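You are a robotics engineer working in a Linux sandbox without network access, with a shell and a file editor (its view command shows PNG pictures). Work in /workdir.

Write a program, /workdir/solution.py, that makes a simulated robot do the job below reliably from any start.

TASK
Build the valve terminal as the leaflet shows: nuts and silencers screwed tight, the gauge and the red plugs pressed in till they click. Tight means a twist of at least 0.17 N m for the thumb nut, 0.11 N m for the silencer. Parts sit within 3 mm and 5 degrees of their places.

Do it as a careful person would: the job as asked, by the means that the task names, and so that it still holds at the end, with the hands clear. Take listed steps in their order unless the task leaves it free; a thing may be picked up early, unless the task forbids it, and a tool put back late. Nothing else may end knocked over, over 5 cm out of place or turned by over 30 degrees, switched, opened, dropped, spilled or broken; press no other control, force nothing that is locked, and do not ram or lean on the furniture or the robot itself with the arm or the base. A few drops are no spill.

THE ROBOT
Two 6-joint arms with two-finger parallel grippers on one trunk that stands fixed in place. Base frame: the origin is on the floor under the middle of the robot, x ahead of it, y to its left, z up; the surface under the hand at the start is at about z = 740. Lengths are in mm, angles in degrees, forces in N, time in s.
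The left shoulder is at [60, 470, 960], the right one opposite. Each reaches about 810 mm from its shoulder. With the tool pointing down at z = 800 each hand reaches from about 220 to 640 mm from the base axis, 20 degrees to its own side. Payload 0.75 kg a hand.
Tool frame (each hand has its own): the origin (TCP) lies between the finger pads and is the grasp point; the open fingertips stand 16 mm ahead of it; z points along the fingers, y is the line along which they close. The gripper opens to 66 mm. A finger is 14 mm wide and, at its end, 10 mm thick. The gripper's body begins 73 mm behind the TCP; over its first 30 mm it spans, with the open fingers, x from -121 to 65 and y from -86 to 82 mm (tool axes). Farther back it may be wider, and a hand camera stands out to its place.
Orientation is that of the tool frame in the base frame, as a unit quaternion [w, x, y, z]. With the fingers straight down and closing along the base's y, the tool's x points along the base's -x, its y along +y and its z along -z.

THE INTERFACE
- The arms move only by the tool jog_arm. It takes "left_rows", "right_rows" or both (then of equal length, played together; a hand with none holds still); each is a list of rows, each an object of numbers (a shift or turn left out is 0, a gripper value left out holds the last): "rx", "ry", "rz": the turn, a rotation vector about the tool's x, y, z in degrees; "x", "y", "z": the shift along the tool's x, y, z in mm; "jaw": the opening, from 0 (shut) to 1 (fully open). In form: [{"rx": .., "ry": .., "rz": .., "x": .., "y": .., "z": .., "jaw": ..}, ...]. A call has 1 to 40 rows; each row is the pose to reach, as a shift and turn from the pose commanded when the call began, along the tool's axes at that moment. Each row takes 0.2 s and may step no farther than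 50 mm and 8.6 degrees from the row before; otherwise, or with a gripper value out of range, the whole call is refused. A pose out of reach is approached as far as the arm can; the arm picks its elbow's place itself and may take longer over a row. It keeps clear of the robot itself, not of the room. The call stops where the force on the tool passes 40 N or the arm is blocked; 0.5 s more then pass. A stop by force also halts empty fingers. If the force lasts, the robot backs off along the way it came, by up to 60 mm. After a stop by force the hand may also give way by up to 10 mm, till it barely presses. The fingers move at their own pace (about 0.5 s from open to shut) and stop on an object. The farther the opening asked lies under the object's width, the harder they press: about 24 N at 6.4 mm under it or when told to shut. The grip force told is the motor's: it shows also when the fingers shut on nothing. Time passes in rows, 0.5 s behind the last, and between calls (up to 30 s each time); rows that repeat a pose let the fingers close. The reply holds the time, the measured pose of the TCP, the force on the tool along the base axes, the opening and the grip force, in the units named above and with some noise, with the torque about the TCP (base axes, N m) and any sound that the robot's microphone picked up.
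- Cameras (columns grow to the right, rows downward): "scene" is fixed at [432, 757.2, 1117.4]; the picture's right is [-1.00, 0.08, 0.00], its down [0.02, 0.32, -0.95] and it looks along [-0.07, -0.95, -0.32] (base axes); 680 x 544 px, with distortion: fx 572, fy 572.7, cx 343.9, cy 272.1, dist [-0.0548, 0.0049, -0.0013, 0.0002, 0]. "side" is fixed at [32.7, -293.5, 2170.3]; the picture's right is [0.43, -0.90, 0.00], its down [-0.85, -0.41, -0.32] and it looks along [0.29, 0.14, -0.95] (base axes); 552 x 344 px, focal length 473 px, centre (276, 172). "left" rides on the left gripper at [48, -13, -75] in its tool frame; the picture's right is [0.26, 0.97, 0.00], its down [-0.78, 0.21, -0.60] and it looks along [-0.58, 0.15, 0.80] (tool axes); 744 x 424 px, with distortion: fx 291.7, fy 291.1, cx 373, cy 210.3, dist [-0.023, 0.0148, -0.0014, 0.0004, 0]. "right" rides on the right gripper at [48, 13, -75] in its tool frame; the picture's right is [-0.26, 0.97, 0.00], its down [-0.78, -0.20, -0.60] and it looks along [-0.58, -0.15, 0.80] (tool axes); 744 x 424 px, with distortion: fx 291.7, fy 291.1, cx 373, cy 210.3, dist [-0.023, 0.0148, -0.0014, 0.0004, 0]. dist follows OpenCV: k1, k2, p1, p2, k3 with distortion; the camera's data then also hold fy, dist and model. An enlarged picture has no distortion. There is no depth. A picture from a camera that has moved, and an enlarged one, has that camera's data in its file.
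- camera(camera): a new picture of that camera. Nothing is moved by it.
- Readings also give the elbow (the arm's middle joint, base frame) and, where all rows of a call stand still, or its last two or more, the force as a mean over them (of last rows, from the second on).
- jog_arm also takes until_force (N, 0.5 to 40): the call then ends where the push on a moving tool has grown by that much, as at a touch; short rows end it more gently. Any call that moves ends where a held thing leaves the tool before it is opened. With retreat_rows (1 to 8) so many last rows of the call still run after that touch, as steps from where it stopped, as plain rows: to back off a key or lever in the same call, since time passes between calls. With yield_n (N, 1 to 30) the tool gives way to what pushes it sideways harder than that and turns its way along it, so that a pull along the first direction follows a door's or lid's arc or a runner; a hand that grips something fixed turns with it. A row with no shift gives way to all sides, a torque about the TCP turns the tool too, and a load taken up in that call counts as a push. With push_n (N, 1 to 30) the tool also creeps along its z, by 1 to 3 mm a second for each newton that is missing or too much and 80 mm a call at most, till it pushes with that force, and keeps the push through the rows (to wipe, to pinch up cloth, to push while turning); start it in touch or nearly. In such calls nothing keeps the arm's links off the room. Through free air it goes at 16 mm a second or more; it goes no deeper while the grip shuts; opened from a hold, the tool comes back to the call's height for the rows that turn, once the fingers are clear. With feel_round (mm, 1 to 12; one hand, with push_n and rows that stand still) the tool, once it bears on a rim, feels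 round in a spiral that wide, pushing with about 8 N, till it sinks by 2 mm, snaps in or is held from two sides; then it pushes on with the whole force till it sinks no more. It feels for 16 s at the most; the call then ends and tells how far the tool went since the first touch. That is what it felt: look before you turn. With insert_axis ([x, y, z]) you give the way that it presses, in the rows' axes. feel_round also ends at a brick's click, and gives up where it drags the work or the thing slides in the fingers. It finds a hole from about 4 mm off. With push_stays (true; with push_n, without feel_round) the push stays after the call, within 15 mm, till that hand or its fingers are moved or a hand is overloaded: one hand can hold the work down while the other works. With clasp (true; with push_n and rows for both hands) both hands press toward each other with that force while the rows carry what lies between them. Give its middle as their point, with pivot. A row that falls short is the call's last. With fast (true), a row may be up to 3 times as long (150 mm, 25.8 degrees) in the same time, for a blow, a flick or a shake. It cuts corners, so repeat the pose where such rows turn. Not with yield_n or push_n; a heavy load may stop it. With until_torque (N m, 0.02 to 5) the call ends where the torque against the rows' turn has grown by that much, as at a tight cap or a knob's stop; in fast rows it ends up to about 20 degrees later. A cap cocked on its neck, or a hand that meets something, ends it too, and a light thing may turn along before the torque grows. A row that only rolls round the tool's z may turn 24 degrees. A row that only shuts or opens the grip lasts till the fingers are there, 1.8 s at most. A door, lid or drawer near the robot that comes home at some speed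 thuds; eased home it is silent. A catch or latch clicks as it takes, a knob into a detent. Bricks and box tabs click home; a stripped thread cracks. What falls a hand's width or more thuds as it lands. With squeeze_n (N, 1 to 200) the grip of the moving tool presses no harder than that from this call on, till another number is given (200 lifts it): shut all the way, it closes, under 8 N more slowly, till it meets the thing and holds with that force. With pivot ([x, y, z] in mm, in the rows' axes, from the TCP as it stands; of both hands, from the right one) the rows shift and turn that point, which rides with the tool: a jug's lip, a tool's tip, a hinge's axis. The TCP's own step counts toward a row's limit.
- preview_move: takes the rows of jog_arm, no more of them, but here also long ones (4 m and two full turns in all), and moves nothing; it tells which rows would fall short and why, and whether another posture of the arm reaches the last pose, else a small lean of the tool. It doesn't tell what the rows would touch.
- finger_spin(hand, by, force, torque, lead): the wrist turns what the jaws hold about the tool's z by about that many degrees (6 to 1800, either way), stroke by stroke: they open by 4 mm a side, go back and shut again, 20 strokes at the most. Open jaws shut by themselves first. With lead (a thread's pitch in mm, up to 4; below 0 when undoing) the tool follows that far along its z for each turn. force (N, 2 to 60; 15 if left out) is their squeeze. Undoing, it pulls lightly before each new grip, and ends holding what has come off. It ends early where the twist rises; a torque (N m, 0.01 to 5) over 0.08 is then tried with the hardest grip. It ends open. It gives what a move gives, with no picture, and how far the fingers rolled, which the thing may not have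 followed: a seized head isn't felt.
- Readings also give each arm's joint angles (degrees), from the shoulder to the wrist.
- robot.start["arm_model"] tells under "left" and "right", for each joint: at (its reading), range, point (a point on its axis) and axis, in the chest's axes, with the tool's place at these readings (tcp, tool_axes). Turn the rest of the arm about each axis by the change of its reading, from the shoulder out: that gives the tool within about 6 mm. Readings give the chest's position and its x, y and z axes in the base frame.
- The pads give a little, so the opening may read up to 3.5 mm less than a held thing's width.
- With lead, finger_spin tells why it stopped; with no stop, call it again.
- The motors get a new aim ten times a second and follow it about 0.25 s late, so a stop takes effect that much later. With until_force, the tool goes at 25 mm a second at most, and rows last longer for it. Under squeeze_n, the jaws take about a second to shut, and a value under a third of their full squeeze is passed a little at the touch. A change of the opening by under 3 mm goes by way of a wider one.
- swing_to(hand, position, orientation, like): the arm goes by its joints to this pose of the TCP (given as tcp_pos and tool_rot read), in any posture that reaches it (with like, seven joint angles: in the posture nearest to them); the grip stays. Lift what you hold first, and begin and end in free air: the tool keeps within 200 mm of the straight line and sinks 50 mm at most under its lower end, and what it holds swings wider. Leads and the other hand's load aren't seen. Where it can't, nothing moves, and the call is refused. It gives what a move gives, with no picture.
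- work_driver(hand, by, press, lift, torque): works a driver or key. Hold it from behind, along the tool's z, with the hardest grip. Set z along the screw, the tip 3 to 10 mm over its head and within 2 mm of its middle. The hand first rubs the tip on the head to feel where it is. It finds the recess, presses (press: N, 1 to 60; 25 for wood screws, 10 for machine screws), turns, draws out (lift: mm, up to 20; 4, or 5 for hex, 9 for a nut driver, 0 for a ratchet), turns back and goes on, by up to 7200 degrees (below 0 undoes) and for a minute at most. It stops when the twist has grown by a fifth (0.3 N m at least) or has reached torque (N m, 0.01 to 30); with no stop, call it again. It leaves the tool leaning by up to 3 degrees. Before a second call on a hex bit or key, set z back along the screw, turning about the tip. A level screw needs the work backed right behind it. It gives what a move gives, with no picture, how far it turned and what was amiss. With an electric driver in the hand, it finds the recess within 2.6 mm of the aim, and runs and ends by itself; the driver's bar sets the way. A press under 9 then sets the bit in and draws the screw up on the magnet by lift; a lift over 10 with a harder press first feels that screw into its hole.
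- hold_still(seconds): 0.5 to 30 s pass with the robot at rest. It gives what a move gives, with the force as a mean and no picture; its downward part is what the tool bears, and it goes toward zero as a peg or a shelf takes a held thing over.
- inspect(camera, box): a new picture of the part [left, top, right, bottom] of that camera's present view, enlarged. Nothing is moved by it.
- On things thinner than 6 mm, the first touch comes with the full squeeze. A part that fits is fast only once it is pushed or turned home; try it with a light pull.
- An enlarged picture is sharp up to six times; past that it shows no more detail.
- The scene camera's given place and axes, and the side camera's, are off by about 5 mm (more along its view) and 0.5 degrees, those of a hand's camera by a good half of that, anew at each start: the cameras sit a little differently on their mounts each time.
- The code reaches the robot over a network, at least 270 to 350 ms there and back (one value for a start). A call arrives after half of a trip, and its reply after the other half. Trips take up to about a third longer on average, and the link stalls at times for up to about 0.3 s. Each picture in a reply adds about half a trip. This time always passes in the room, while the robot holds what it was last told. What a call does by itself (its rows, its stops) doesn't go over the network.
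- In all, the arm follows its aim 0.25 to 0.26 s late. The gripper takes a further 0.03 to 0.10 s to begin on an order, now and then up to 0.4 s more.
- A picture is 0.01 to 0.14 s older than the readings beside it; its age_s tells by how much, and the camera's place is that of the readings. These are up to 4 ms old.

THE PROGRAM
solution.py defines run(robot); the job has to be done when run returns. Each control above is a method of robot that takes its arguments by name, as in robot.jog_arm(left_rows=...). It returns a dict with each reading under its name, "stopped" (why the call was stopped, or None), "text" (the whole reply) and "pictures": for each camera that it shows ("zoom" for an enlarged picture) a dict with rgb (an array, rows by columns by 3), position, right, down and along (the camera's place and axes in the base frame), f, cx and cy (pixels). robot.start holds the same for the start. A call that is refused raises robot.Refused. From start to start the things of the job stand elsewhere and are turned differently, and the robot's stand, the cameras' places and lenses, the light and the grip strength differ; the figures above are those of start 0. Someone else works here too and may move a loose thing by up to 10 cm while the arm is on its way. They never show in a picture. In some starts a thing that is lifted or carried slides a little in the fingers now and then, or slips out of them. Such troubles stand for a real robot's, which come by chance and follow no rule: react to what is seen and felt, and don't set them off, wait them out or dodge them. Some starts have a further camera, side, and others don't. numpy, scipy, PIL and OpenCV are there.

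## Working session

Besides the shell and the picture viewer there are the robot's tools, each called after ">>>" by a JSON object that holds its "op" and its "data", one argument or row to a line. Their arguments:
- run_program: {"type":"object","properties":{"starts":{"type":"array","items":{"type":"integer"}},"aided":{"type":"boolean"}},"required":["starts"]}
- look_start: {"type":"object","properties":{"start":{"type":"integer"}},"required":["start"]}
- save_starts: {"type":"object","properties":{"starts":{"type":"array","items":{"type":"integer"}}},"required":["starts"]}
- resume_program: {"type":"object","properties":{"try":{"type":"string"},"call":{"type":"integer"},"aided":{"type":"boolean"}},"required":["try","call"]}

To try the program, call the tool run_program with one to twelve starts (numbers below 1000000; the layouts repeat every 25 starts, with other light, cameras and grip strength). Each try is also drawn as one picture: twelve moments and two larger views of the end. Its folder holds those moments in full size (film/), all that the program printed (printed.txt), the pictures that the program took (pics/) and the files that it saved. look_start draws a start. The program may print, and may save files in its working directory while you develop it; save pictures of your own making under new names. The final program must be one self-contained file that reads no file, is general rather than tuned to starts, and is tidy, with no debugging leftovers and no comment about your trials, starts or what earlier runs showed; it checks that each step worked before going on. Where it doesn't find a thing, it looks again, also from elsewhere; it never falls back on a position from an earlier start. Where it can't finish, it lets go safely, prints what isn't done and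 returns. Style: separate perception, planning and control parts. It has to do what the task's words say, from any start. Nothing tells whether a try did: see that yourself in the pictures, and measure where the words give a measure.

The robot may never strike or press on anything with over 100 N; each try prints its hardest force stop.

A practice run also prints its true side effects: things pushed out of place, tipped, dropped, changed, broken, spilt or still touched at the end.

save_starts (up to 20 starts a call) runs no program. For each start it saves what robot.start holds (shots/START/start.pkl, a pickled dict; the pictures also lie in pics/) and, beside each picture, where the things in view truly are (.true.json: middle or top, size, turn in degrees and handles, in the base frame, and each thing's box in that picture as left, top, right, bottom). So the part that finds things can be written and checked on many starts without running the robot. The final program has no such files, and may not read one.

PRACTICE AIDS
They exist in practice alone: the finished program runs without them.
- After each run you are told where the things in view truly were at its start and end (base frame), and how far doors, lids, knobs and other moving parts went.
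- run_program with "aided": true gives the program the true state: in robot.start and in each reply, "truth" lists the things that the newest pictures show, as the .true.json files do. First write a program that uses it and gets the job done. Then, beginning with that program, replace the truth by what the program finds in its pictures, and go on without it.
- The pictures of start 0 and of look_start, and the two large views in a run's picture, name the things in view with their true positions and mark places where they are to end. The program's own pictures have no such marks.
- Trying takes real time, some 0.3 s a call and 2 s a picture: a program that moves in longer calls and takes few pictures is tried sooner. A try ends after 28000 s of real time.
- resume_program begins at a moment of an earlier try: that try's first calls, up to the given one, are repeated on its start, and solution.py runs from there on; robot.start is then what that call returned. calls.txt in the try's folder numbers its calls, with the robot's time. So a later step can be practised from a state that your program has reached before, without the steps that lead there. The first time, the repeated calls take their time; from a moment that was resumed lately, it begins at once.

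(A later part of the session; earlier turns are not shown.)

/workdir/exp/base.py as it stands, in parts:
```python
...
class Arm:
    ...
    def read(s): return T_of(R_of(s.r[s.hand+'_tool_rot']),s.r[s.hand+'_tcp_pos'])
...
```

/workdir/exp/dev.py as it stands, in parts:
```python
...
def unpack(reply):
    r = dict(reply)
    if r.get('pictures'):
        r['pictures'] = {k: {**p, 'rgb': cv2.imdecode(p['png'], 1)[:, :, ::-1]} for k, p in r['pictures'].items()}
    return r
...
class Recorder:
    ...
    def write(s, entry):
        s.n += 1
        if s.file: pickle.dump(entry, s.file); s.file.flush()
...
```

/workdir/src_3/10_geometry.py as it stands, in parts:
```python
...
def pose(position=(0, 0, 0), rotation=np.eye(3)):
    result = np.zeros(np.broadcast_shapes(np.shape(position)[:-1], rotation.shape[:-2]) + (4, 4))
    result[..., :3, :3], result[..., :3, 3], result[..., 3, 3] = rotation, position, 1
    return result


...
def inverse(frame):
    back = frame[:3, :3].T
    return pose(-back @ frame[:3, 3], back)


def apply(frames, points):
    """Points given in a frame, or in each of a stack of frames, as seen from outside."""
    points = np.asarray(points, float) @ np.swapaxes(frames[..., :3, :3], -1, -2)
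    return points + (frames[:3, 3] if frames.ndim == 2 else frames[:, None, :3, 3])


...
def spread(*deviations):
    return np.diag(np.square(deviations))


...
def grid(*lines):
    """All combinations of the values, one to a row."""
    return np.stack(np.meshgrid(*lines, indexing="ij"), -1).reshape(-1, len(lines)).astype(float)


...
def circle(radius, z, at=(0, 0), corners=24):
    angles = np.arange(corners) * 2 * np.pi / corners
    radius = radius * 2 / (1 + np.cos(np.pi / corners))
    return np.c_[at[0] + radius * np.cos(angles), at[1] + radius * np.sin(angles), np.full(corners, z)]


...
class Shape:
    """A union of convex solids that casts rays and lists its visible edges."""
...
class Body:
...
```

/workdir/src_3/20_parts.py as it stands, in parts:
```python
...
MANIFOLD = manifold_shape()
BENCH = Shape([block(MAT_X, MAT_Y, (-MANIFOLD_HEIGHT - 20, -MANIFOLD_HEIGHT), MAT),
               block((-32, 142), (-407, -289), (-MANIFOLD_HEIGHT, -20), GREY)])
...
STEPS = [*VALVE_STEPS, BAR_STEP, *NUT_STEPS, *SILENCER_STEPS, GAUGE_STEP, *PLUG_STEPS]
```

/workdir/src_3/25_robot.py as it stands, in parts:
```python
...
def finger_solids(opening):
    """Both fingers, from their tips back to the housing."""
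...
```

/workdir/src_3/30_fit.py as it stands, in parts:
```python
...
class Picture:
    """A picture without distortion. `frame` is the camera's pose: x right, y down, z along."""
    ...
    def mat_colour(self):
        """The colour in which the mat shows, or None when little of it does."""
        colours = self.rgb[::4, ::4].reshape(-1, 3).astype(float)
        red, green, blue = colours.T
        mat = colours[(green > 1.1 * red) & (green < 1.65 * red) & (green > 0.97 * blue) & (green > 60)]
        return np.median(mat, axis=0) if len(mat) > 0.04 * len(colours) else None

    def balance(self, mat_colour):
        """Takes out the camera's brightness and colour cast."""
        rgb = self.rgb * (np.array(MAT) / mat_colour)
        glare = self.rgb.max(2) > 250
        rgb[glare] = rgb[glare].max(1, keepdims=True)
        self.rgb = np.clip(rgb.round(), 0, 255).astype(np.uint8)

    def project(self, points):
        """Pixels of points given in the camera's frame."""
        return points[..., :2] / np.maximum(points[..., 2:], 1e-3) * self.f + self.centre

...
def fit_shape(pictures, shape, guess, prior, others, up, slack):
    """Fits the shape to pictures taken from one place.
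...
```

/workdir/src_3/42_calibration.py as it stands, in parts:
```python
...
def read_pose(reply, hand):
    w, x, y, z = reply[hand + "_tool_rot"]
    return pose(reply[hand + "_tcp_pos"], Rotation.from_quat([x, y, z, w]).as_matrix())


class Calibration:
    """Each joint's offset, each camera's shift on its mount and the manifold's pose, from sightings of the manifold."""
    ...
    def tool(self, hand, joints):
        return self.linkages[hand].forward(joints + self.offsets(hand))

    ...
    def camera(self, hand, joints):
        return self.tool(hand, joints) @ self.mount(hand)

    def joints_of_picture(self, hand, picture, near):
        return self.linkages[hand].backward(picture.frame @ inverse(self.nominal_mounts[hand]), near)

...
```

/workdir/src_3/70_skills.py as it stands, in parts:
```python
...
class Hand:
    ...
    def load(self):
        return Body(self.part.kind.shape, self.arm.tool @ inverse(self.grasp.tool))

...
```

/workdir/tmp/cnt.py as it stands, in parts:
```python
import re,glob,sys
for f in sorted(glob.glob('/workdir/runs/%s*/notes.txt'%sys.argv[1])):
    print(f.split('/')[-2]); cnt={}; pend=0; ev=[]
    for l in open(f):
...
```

View /workdir/tmp/a.png

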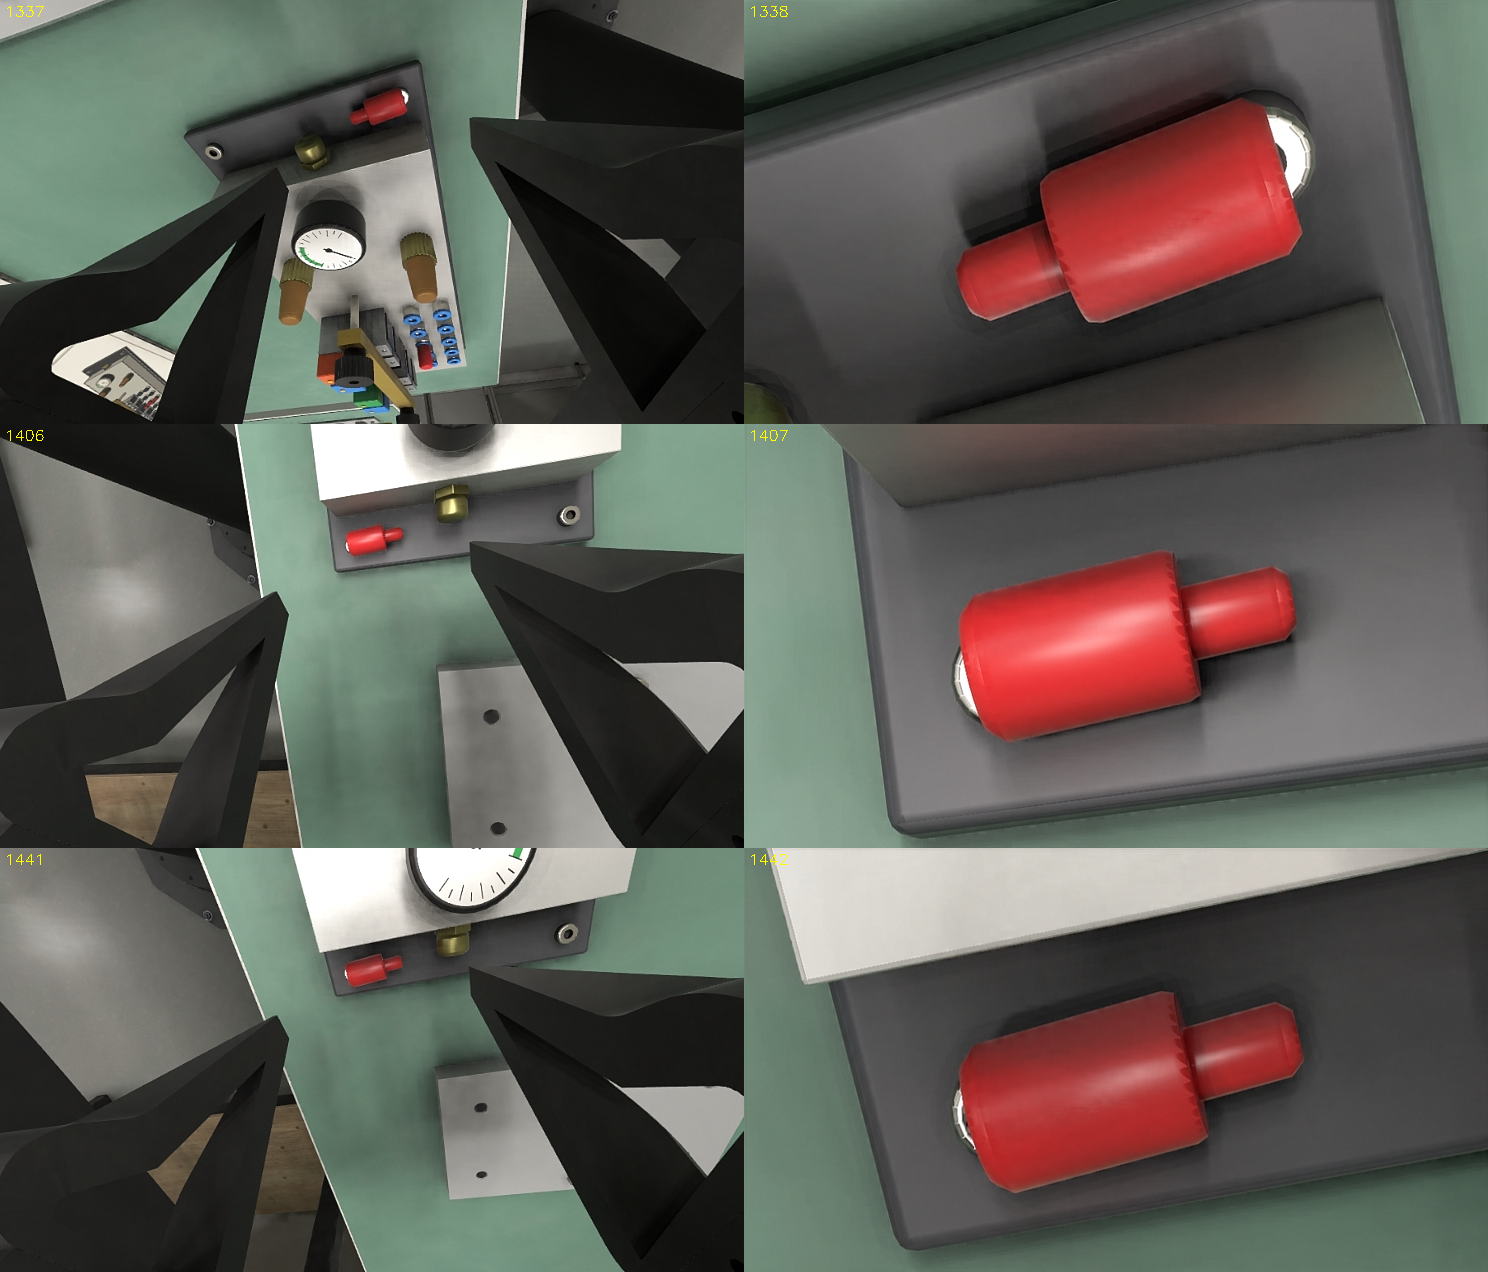

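```bash
cd /workdir && cat > tmp/g9.py <<'EOF'
import glob,sys
exec(''.join(open(f).read() for f in sorted(glob.glob('src/[1-5]*.py')))+open('exp/dev.py').read())
sys.path.insert(0,'/workdir/tmp'); from logs import load
L=load('028_start110'); ST=pose((424,-38,776)); ims=[]; P=[]
for n in (1337,1406,1441):
    p=Picture(unpack(L[n][2])['pictures']['right']); p.balance(p.mat_colour())
    back=inverse(p.frame); g=back@ST
    others=[Body(Shape(finger_solids(66)),back@read_pose(L[n][2],'right'))]
    for slack in (30,10,3,3):
        oth=others+[Body(s.kind.shape,g@s.seat) for s in STEPS[:-1]]+[Body(BENCH,g)]
        f=fit_shape([p],MANIFOLD,g,spread(8,8,8,4,4,4),oth,back[:3,2],slack); g=f.frame
    print(n,f.support,f.samples)
    P.append((p,g))
    c=p.project(apply(g,np.array([-27,-212,-20.])))
    x0,y0=np.round(c-[125,62]).astype(int); y0=max(y0,0)
    im=cv2.resize(p.rgb[y0:y0+124,x0:x0+250,::-1],None,fx=6,fy=6,interpolation=cv2.INTER_CUBIC)
    def dot(pts,col):
        for q in (p.project(apply(g,pts))-[x0,y0]+0.5)*6-0.5: cv2.circle(im,tuple(q.round().astype(int)),1,col,-1)
    for z in (-30,-36): dot(np.r_[grid(np.arange(-90,43,2),[-233],[z]),grid([-90,42],np.arange(-233,-190,2),[z])],(0,255,255))
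    dot(grid(np.arange(-84,35,2),[-204],[0,-30]),(255,0,255))
    for y,r in ((-204,8),(-210,8),(-218,6)):
        a=np.radians(np.arange(0,360,12)); dot(np.c_[-25+r*np.cos(a),0*a+y,-14+r*np.sin(a)],(0,0,255))
    ims.append(cv2.resize(im,(1500,744))[100:600])
cv2.imwrite('tmp/a.png',np.vstack(ims))
EOF
./py tmp/g9.py
```

```text
Traceback (most recent call last):
  File "/workdir/tmp/g9.py", line 8, in <module>
    others=[Body(Shape(finger_solids(66)),back@read_pose(L[n][2],'right'))]
                                               ~~~~~~~~~^^^^^^^^^^^^^^^^^
  File "<string>", line 998, in read_pose
KeyError: 'right_tool_rot'
```

View /workdir/tmp/a.png

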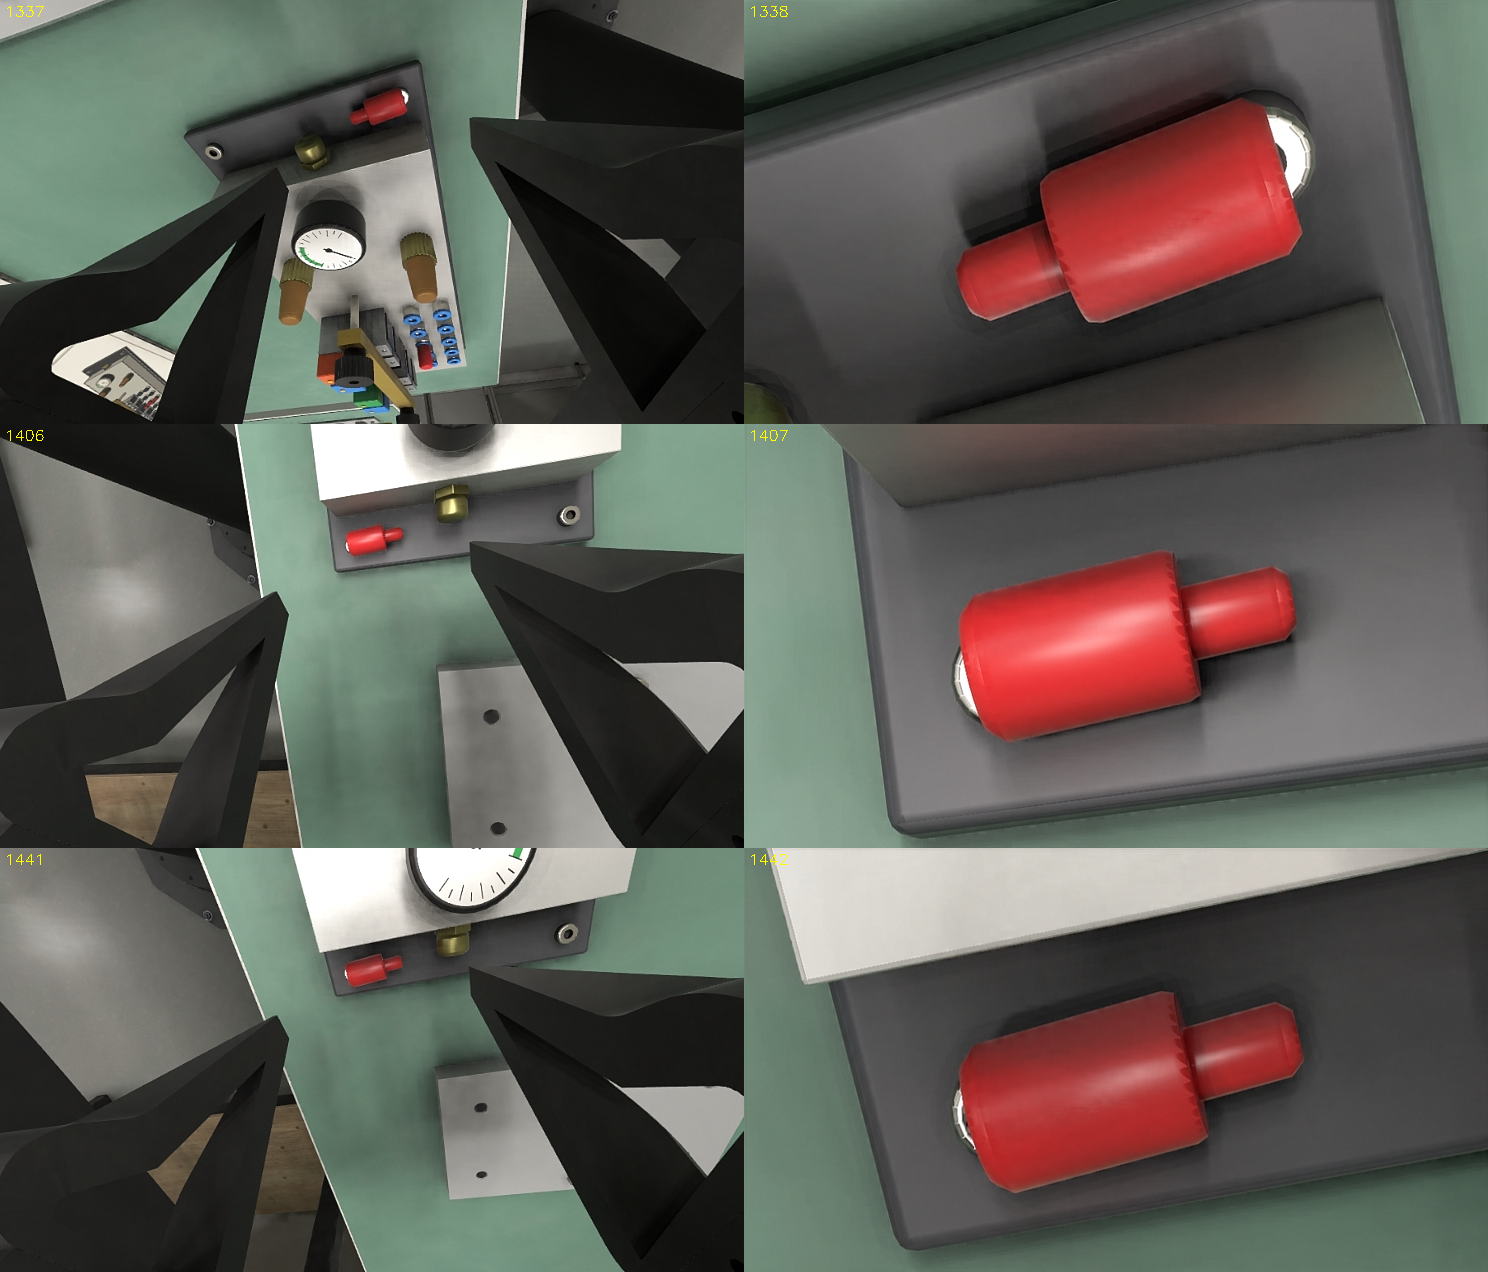

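```bash
cd /workdir && sed -i "s/read_pose(L\[n\]\[2\],'right')/read_pose(L[n-1][2],'right')/" tmp/g9.py && ./py tmp/g9.py && ./py -c "
import cv2; im=cv2.imread('tmp/a.png'); cv2.imwrite('tmp/b.png',cv2.resize(im,None,fx=0.7,fy=0.7,interpolation=cv2.INTER_AREA))"; ./nt 028_start110 1338 1349 XXXX | cut -c1-150; grep "^\[134[0-9] \|^\[141[0-8] " runs/028_start110/notes.txt | cut -c1-150
```

```text
1337 0.809322033898305 472
1406 0.6461538461538462 260
1441 0.9423076923076923 364
[1338 2460] fit red plug 1.0 438 [1.08 -0.43 1.61 5.25 0.02 0.]
[1338 2460] fit red plug 0.37 360 [-4.54 8.81 -0.2 -0.48 -0.02 4.]
[1338 2460] truth loose right red plug [2.87 4.29 -0.62] yaw -174.52 tilt 89.98 90 [360.0, -257.0, 754.0] 95.0
[1338 2460] seen red plug [1.08 -0.43 1.61 5.25 0.02 0.] 0.0
[1338 2460] pick right 13.24 [12.89 -1.7 13.5 65.57 -74.77 -74.77] 27 43.0 [363.03 -254.4 766.27] [-0.01 0.13 -0.99]
[1343 2470] arrive [-0.83 -0.53 -0.32 -0.22 0.42 -0.14] [0.02 -0.11 0.13 0.04 -0.47 -0.21] [0.19 -0.06 0.05 -0.18 -0.19 -0.01]
[1344 2471] steer [0.25 0.73 0.59 0.18 -0.34 0.06]
[1345 2472] steer [-0.41 -0.26 -0.29 -0.02 -0.39 -0.02]
[1346 2473] steer [0.57 0.44 -0.11 -0.15 0.01 0.39]
[1347 2474] steer [-0.99 0.78 -4.87 -0.38 0.64 -0.12]
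[1348 2475] steer [-1.39 0.56 -7.92 -0.85 0.57 0.29]
[1348 2475] TROUBLE the red plug in the near port of the blanked place the right fingers met something on their way down
[1343 2470] arrive [-0.83 -0.53 -0.32 -0.22  0.42 -0.14] [ 0.02 -0.11  0.13  0.04 -0.47 -0.21] [ 0.19 -0.06  0.05 -0.18 -0.19 -0.01]
[1344 2471] steer [ 0.25  0.73  0.59  0.18 -0.34  0.06]
[1345 2472] steer [-0.41 -0.26 -0.29 -0.02 -0.39 -0.02]
[1346 2473] steer [ 0.57  0.44 -0.11 -0.15  0.01  0.39]
[1347 2474] steer [-0.99  0.78 -4.87 -0.38  0.64 -0.12]
[1348 2475] steer [-1.39  0.56 -7.92 -0.85  0.57  0.29]
[1348 2475] TROUBLE the red plug in the near port of the blanked place the right fingers met something on their way down
[1412 2649] arrive [-1.12 -0.09 -0.43  0.06  0.33 -0.17] [ 0.03 -0.03 -0.13 -0.15 -0.12 -0.09] [ 0.2  -0.03 -0.21 -0.37  0.16  0.11]
[1413 2650] steer [ 0.47  0.96  0.63  0.04 -0.43  0.13]
[1414 2651] steer [-0.28  0.42 -0.07 -0.12  0.01  0.24]
[1415 2652] steer [ 0.66  0.6   0.49 -0.19 -0.18  0.2 ]
[1416 2653] steer [-1.31  0.38 -6.6  -0.85  0.74 -0.33]
[1417 2654] TEXT swing_to stopped (right hand): the force on the tool passed its limit at 41 N (the readings are from after the stop); the commanded p
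[1418 2656] TROUBLE the red plug in the near port of the blanked place the right arm did not get where it should (stopped (right hand): the force on t
```

View /workdir/tmp/b.png

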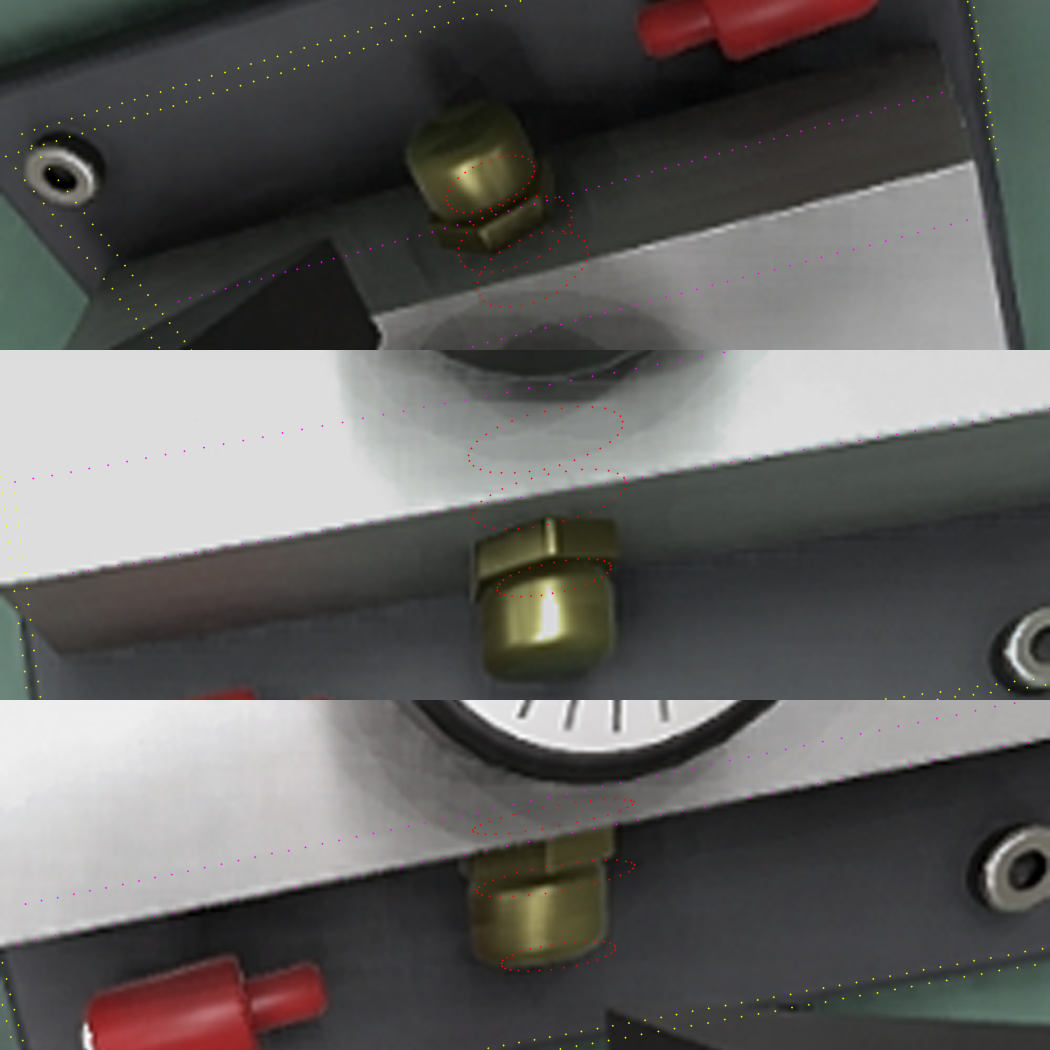

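```bash
cd /workdir && cat src/42_calibration.py | sed -n 1,125p
```

```text
# ======================================================================================
# Perception: where the hands and their cameras truly are
# ======================================================================================

def read_pose(reply, hand):
    w, x, y, z = reply[hand + "_tool_rot"]
    return pose(reply[hand + "_tcp_pos"], Rotation.from_quat([x, y, z, w]).as_matrix())


class Calibration:
    """Each joint's offset, each camera's shift on its mount and the manifold's pose, from sightings of the manifold."""

    ARM_DOUBT = (1.5, 1.5, 2.0, 4.0, 4.0, 4.0, 2.5, 2.5, 2.5, 0.3, 0.3, 0.3)
    MANIFOLD_DOUBT = (200.0, 200.0, 1.0, 0.005, 0.005, 20.0)
    AHEAD = pose((400, -60, TABLE_TOP + MANIFOLD_HEIGHT))
    MISFIT = spread(0.3, 0.3, 0.3, 0.12, 0.12, 0.1)

    def __init__(self, start):
        self.linkages = {hand: Linkage(hand, start) for hand in HANDS}
        self.nominal_mounts = {hand: inverse(read_pose(start, hand)) @ Picture(start["pictures"][hand]).frame
                               for hand in HANDS}
        self.prior = spread(*(2 * self.ARM_DOUBT + self.MANIFOLD_DOUBT))
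        self.covariance = self.prior
        self.values = np.zeros(30)
        self.sightings = []

    def offsets(self, hand):
        return self.values[12 * HANDS.index(hand):][:6]

    def mount(self, hand):
        return self.nominal_mounts[hand] @ twist_pose(self.values[12 * HANDS.index(hand) + 6:][:6])

    def tool(self, hand, joints):
        return self.linkages[hand].forward(joints + self.offsets(hand))

    def joints_for(self, hand, tools):
        return self.linkages[hand].backward(tools) - self.offsets(hand)

    def camera(self, hand, joints):
        return self.tool(hand, joints) @ self.mount(hand)

    def joints_of_picture(self, hand, picture, near):
        return self.linkages[hand].backward(picture.frame @ inverse(self.nominal_mounts[hand]), near)

    def knows(self, hand):
        return sum(sighting[0] == hand for sighting in self.sightings)

    @property
    def station(self):
        return self.AHEAD @ twist_pose(self.values[24:])

    def _predict(self, hand, joints):
        """The manifold's pose in the camera's frame, and how each value moves it in its own frame."""
        seen = inverse(self.camera(hand, joints)) @ self.station
        jacobian = np.zeros((6, 30))
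        first = 12 * HANDS.index(hand)
        twists = self.linkages[hand].twists(joints + self.offsets(hand))
        jacobian[:, first:first + 6] = -adjoint(inverse(self.station)) @ twists
        jacobian[:, first + 6:first + 12] = -adjoint(inverse(seen))
        jacobian[:, 24:] = np.eye(6)
        return seen, jacobian

    def expect(self, hand, joints):
        """The manifold's pose in the camera's frame, with its covariance."""
        seen, jacobian = self._predict(hand, joints)
        return seen, jacobian @ self.covariance @ jacobian.T + 4 * self.MISFIT

    def learn(self, hand, joints, fit):
        weight = np.linalg.inv(np.linalg.inv(fit.information + 1e-6 * np.eye(6)) + self.MISFIT)
        self.sightings.append((hand, joints, fit.frame, weight))
        for _ in range(6):
            information = np.linalg.inv(self.prior)
            pull = -information @ self.values
            for hand, joints, frame, weight in self.sightings:
                seen, jacobian = self._predict(hand, joints)
                miss = pose_twist(inverse(seen) @ frame)
                if len(self.sightings) > 8:
                    weight = weight / (1 + miss @ weight @ miss / 30)
                information += jacobian.T @ weight @ jacobian
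                pull += jacobian.T @ weight @ miss
            self.covariance = np.linalg.inv(information)
            step = self.covariance @ pull
            self.values = self.values + step
            if np.abs(step).max() < 0.2:
                break


def onto_level(picture, camera, pixels, height):
    """Where the rays through the pixels meet the level plane at that height."""
    rays = picture.rays(np.asarray(pixels, float)) @ camera[:3, :3].T
    return camera[:3, 3] + rays * ((height - camera[2, 3]) / np.minimum(rays[..., 2:], -1e-3))


def find_port_grid(picture, camera):
    """The manifold's pose in the camera's frame, from the two rows of blue ports; None when they don't show."""
    red, green, blue = np.moveaxis(picture.rgb.astype(np.float32) + 8, 2, 0)
    mask = (blue > 1.4 * red) & (blue > 1.12 * green) & (blue > 60)
    stats = cv2.connectedComponentsWithStats(mask.astype(np.uint8))[2][1:]
    whole = picture.shows(stats[:, :2], 1) & picture.shows(stats[:, :2] + stats[:, 2:4], 1)
    stats = stats[whole & (stats[:, 4] > 15) & (stats[:, 4] < 2500)]
    pixels = stats[:, :2] + (stats[:, 2:4] - 1) / 2
    top = TABLE_TOP + MANIFOLD_HEIGHT
    spots = onto_level(picture, camera, pixels, top + PORT_TOP) @ [1, 1j, 0]
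    ports = grid(PORTS, VALVE_PLACES, [PORT_TOP - 0.5])
    gaskets = grid((-12, 4, 20), VALVE_PLACES, [0])[None] + 6 * Y
    pattern = (ports - ports[0]) @ [1, 1j, 0]
    lens = np.array([[picture.f, 0, picture.centre[0]], [0, picture.f, picture.centre[1]], [0, 0, 1]])
    best, darkest = None, 0.9
    for first, last in itertools.permutations(spots, 2):
        scale = (last - first) / pattern[4]
        misses = np.abs((first + scale * pattern)[:, None] - spots)
        met = misses.min(1) < 6
        if not 0.7 < abs(scale) < 1.4 or met.sum() < 9:
            continue
        guess = inverse(camera) @ pose((first.real, first.imag, top)) @ yawed(np.angle(scale, True)) @ pose(-ports[0])
        vector, shift = cv2.solvePnPRefineLM(ports[met], pixels[misses.argmin(1)[met]], lens, None,
                                             cv2.Rodrigues(guess[:3, :3])[0], guess[:3, 3:].copy())
        frame = pose(shift[:, 0], cv2.Rodrigues(vector)[0])
        brightness = np.mean(picture.colours_at(picture.project(apply(frame, gaskets)), 1)[..., 0])
        beside = np.mean(picture.colours_at(picture.project(apply(frame, gaskets + 8 * Y)), 0.5)[..., 0])
        if brightness / beside < darkest:
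            best, darkest = frame, brightness / beside
    return best
```

```bash
cd /workdir && python3 - <<'EOF'
s=open('tmp/g9.py').read()
s=s.replace("L=load('028_start110'); ST=pose((424,-38,776));","""import re
L=load('028_start110'); C=Calibration(unpack(L[0][2])); t=open('runs/028_start110/notes.txt').read(); t=t[t.index('calibration')+12:]; t=t[:t.index(']]')]
C.values=np.array(re.findall(r'-?\\d+\\.\\d*',t),float); ST=C.station;""")
s=s.replace("back=inverse(p.frame); g=back@ST","q=C.joints_of_picture('right',p,np.delete(L[n-1][2]['right_joint angles'],2)); back=inverse(C.camera('right',q)); g=back@ST")
s=s.replace("back@read_pose(L[n-1][2],'right')","back@C.tool('right',q)").replace("(30,10,3,3)","(4,3)").replace("spread(8,8,8,4,4,4)","spread(2,2,2,.5,.5,.5)")
s=s.replace("cv2.imwrite('tmp/a.png',np.vstack(ims))","cv2.imwrite('tmp/b.png',cv2.resize(np.vstack(ims),None,fx=0.7,fy=0.7,interpolation=cv2.INTER_AREA))")
s=s.replace("((-204,8),(-210,8),(-218,6))","((-204,8),(-210,8),(-221,6))")
open('tmp/g9.py','w').write(s)
EOF
./py tmp/g9.py
```

```text
1337 0.8829568788501027 487
1406 0.693950177935943 281
1441 0.9662921348314607 356
```

View /workdir/tmp/b.png

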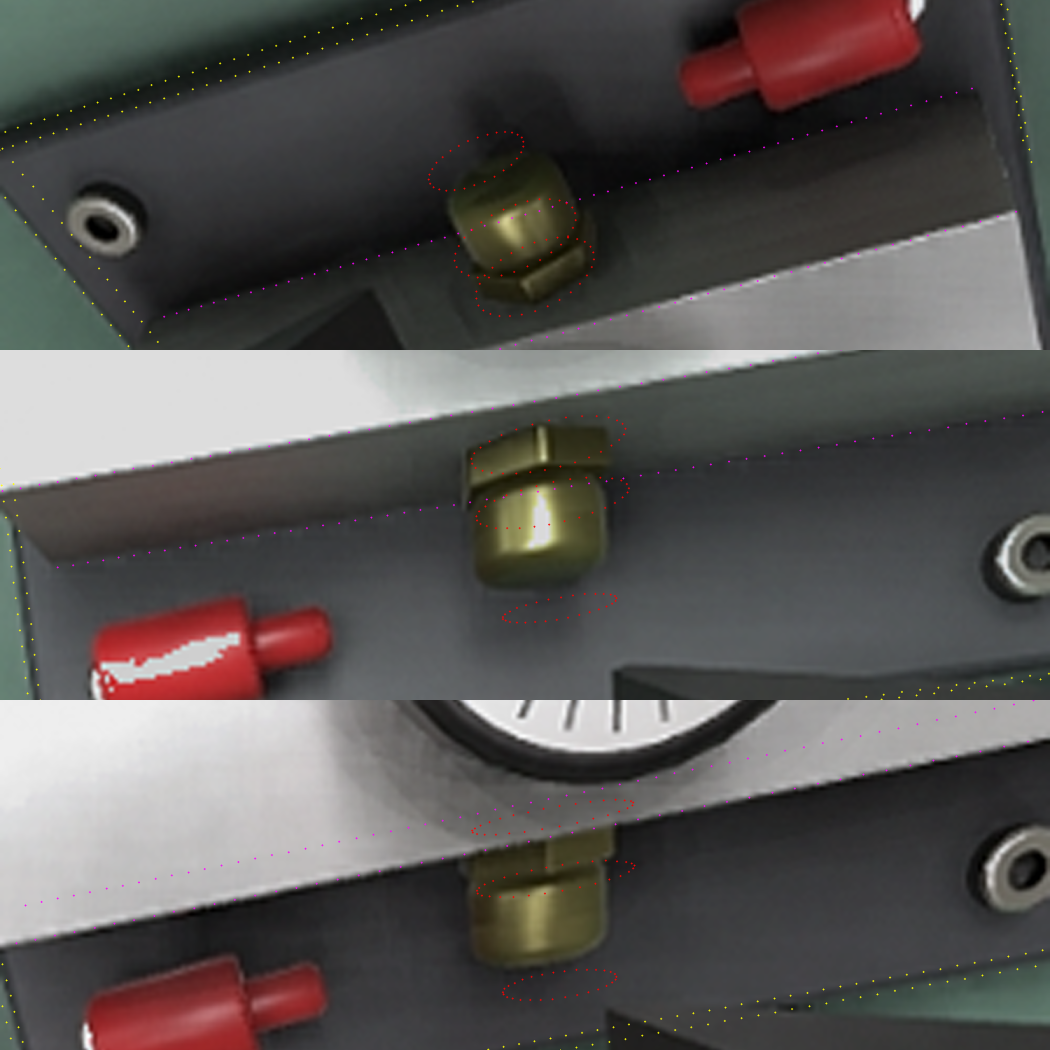

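```bash
cd /workdir && ./nt 028_start100 510 545 'fit|arrive' | cut -c1-230; echo; ./nt 028_start109 420 450 'fit|arrive'| cut -c1-230; echo; ./nt 028_start102 1222 1262 'fit|arrive|steer' | cut -c1-200; grep -h "thread\|felt" runs/028*/notes.txt | awk '{print $3,$4}' | paste - - | sort -k2 -n | awk '{printf "%s ",$2}'
```

```text
[511 962] truth held right thumb nut [-0.62 -0.74 0.98] yaw -24.6 tilt 1.32 2 [489.0, -255.0, 806.0] -66.0
[511 962] held [-0.37 0.17 -0.01 0.24 -0.78 -0.12]
[514 968] truth held right thumb nut [-0.04 -1.42 0.92] yaw -24.73 tilt 0.62 1 [365.0, 2.0, 861.0] -36.0
[514 968] held [-0.01 -0.02 -0. 0.14 -0.37 -0.25]
[517 974] steer [0.97 1.57 3.7 0.41 -0.36 0.21]
[518 975] steer [-0.38 -0.39 -0.49 -0.05 -0.14 0.14]
[519 976] steer [-0.48 -0.29 -0.72 -0.05 -0.14 0.14]
[520 978] steer [0.18 0.86 2.68 0.09 -0.33 0.29]
[523 981] steer [-0.98 -0.2 -4.91 -0.5 -0.22 0.57]
[523 981] thread 15.53 [-0.98 -0.2 -15.53 -0.5 -0.22 0.57]
[524 988] TEXT jog_arm the right tool went since the first touch: [0.1, 0.2, -0.1] | stopped in row 3 (right hand): the force on the tool passed its limit at 40 N (the readings are from after the stop); the commanded pose is now t
[525 989] felt 9.0 [0.08 -0.03 -7.92 -0.31 -0.65 0.88]
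[527 995] first stroke 150.0 -162 162 0.1
[534 1007] truth seat right thumb nut [0.03 -0.29 -0.3] yaw 91.95 tilt 0.46 0 [364.0, 2.0, 831.0] 178.0
[534 1007] check the thumb nut on the left stud 5.58 [-0.24 -0.21 6.71 0.48 0.3 0.23]
[534 1007] DONE the thumb nut on the left stud
[537 1021] truth loose right thumb nut [-0.66 -0.66 1.26] yaw 37.94 tilt 0.05 0 [567.0, -186.0, 749.0] -127.0
[537 1021] seen thumb nut [-0.56 1.37 1.54 -0.05 0.02 0.94] 0.0
[537 1021] pick right 1.03 [-0. -0. 19.2 -68.88 166.3 0.] 24.4 40.4 [566.35 -186.66 760.34] [-0. -0. -1.]
[542 1030] steer [0.89 0.56 0.49 -0.02 -0.11 0.07]
[543 1031] steer [3.09 1.86 4.45 0.25 -0.75 0.17]
[544 1032] lowered [2.89 1.27 -0.94 0.25 -0.74 0.07]

[421 766] truth held right thumb nut [-0.76 0.57 2.78] yaw -85.02 tilt 0.6 1 [572.0, -417.0, 808.0] -6.0
[421 766] held [0.1 0.36 0. 0.04 -0.55 -0.37]
[424 773] truth held right thumb nut [-0.26 1.14 0.42] yaw -85.8 tilt 0.37 1 [365.0, 1.0, 863.0] 25.0
[424 773] held [-0.06 0.02 0. -0.03 -0.36 -0.43]
[427 778] steer [0.12 -0.29 1.37 -0.21 -0.29 0.27]
[428 780] steer [0.63 0.8 1.1 -0.14 -0.37 0.29]
[429 780] steer [0.83 1.9 1.97 0.22 -0.67 0.45]
[432 784] steer [-1.52 -0.54 -3.7 -0.48 -0.35 0.51]
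[432 784] thread 14.59 [-1.52 -0.54 -14.59 -0.48 -0.35 0.51]
[433 790] TEXT jog_arm the right tool went since the first touch: [0.1, 0.4, -0.3] | stopped in row 3 (right hand): the force on the tool passed its limit at 40 N (the readings are from after the stop); the commanded pose is now t
[434 791] felt 9.0 [-0.81 -0.34 -6.89 -0.09 -0.49 0.52]
[436 798] first stroke 150.0 -162 162 0.13
[443 809] truth seat right thumb nut [-0.59 0.93 0.21] yaw 30.97 tilt 0.07 0 [364.0, 2.0, 831.0] -121.0
[443 809] check the thumb nut on the left stud 5.58 [-0.06 -0.24 6.37 0.38 -0.25 0.17]
[443 809] DONE the thumb nut on the left stud
[447 822] truth loose right thumb nut [-0.44 0.77 3.07] yaw 146.05 tilt 0.13 0 [491.0, -168.0, 749.0] 123.0
[447 822] seen thumb nut [0.84 0.48 2.72 -0.01 0.13 -0.95] 0.0
[447 822] pick right 0.02 [-0. -0. 19.2 -68.88 166.3 0.] 24.4 40.4 [490.58 -167.23 762.14] [-0. -0. -1.]

[1228 2223] TEXT swing_to stopped (right hand): the held thing left the tool; the commanded pose is now the measured one
[1229 2224] TROUBLE the silencer in the near exhaust the right arm did not get where it should (stopped (right hand): the held thing left the tool; the commanded pose is now the measured one)
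[1236 2234] truth seat right silencer [1.22 -0.24 -0.8] yaw -9.99 tilt 0.61 0 [358.0, -178.0, 792.0] -80.0
[1236 2234] check the silencer in the near exhaust 0.0 [-0.28 -0.03 0.6 -0.61 0.36 -0.09]
[1245 2251] lowered [-0.06 -0.66 0.28 -0.41 -0.39 0.71]
[1246 2252] hold [-0.06 -0.16 0.18 -0.3 -0.36 0.71] 18.5
[1247 2253] TEXT jog_arm stopped in row 3 (right hand): the torque grew by the amount asked; the commanded pose is now the measured one
[1248 2254] spin 225 6 True -0.01 -0.01 [-0.16 -0.16 0.17] 18.5
[1255 2262] wrench [0.18 0.14 0.1 0.15 0.14 0.12 0.11] 0.07 -0.12 [-0.86 0.34 -0.35] 18.3 
[1257 2266] TEXT jog_arm stopped in row 7 (right hand): the torque grew by the amount asked; the commanded pose is now the measured one
[1258 2267] spin 225 6 True -0.22 0.05 [-1.17 1.85 -0.55] 18.5
[1261 2270] wrench [0.21 0.16 0.26] 0.07 -0.27 [-0.67 1.95 -0.59] 18.6 
3.31 3.53 3.58 4.19 4.23 4.29 4.39 4.41 4.44 4.48 4.53 4.58 4.58 4.74 4.75 4.75 4.83 5.18 5.52 5.74 6.67 6.7 7.07 7.21 7.26 7.45 7.95 8.02 8.95 13.81 14.59 14.74 15.07 15.52 15.53 15.67 15.9 15.94 16.16 16.2 
```

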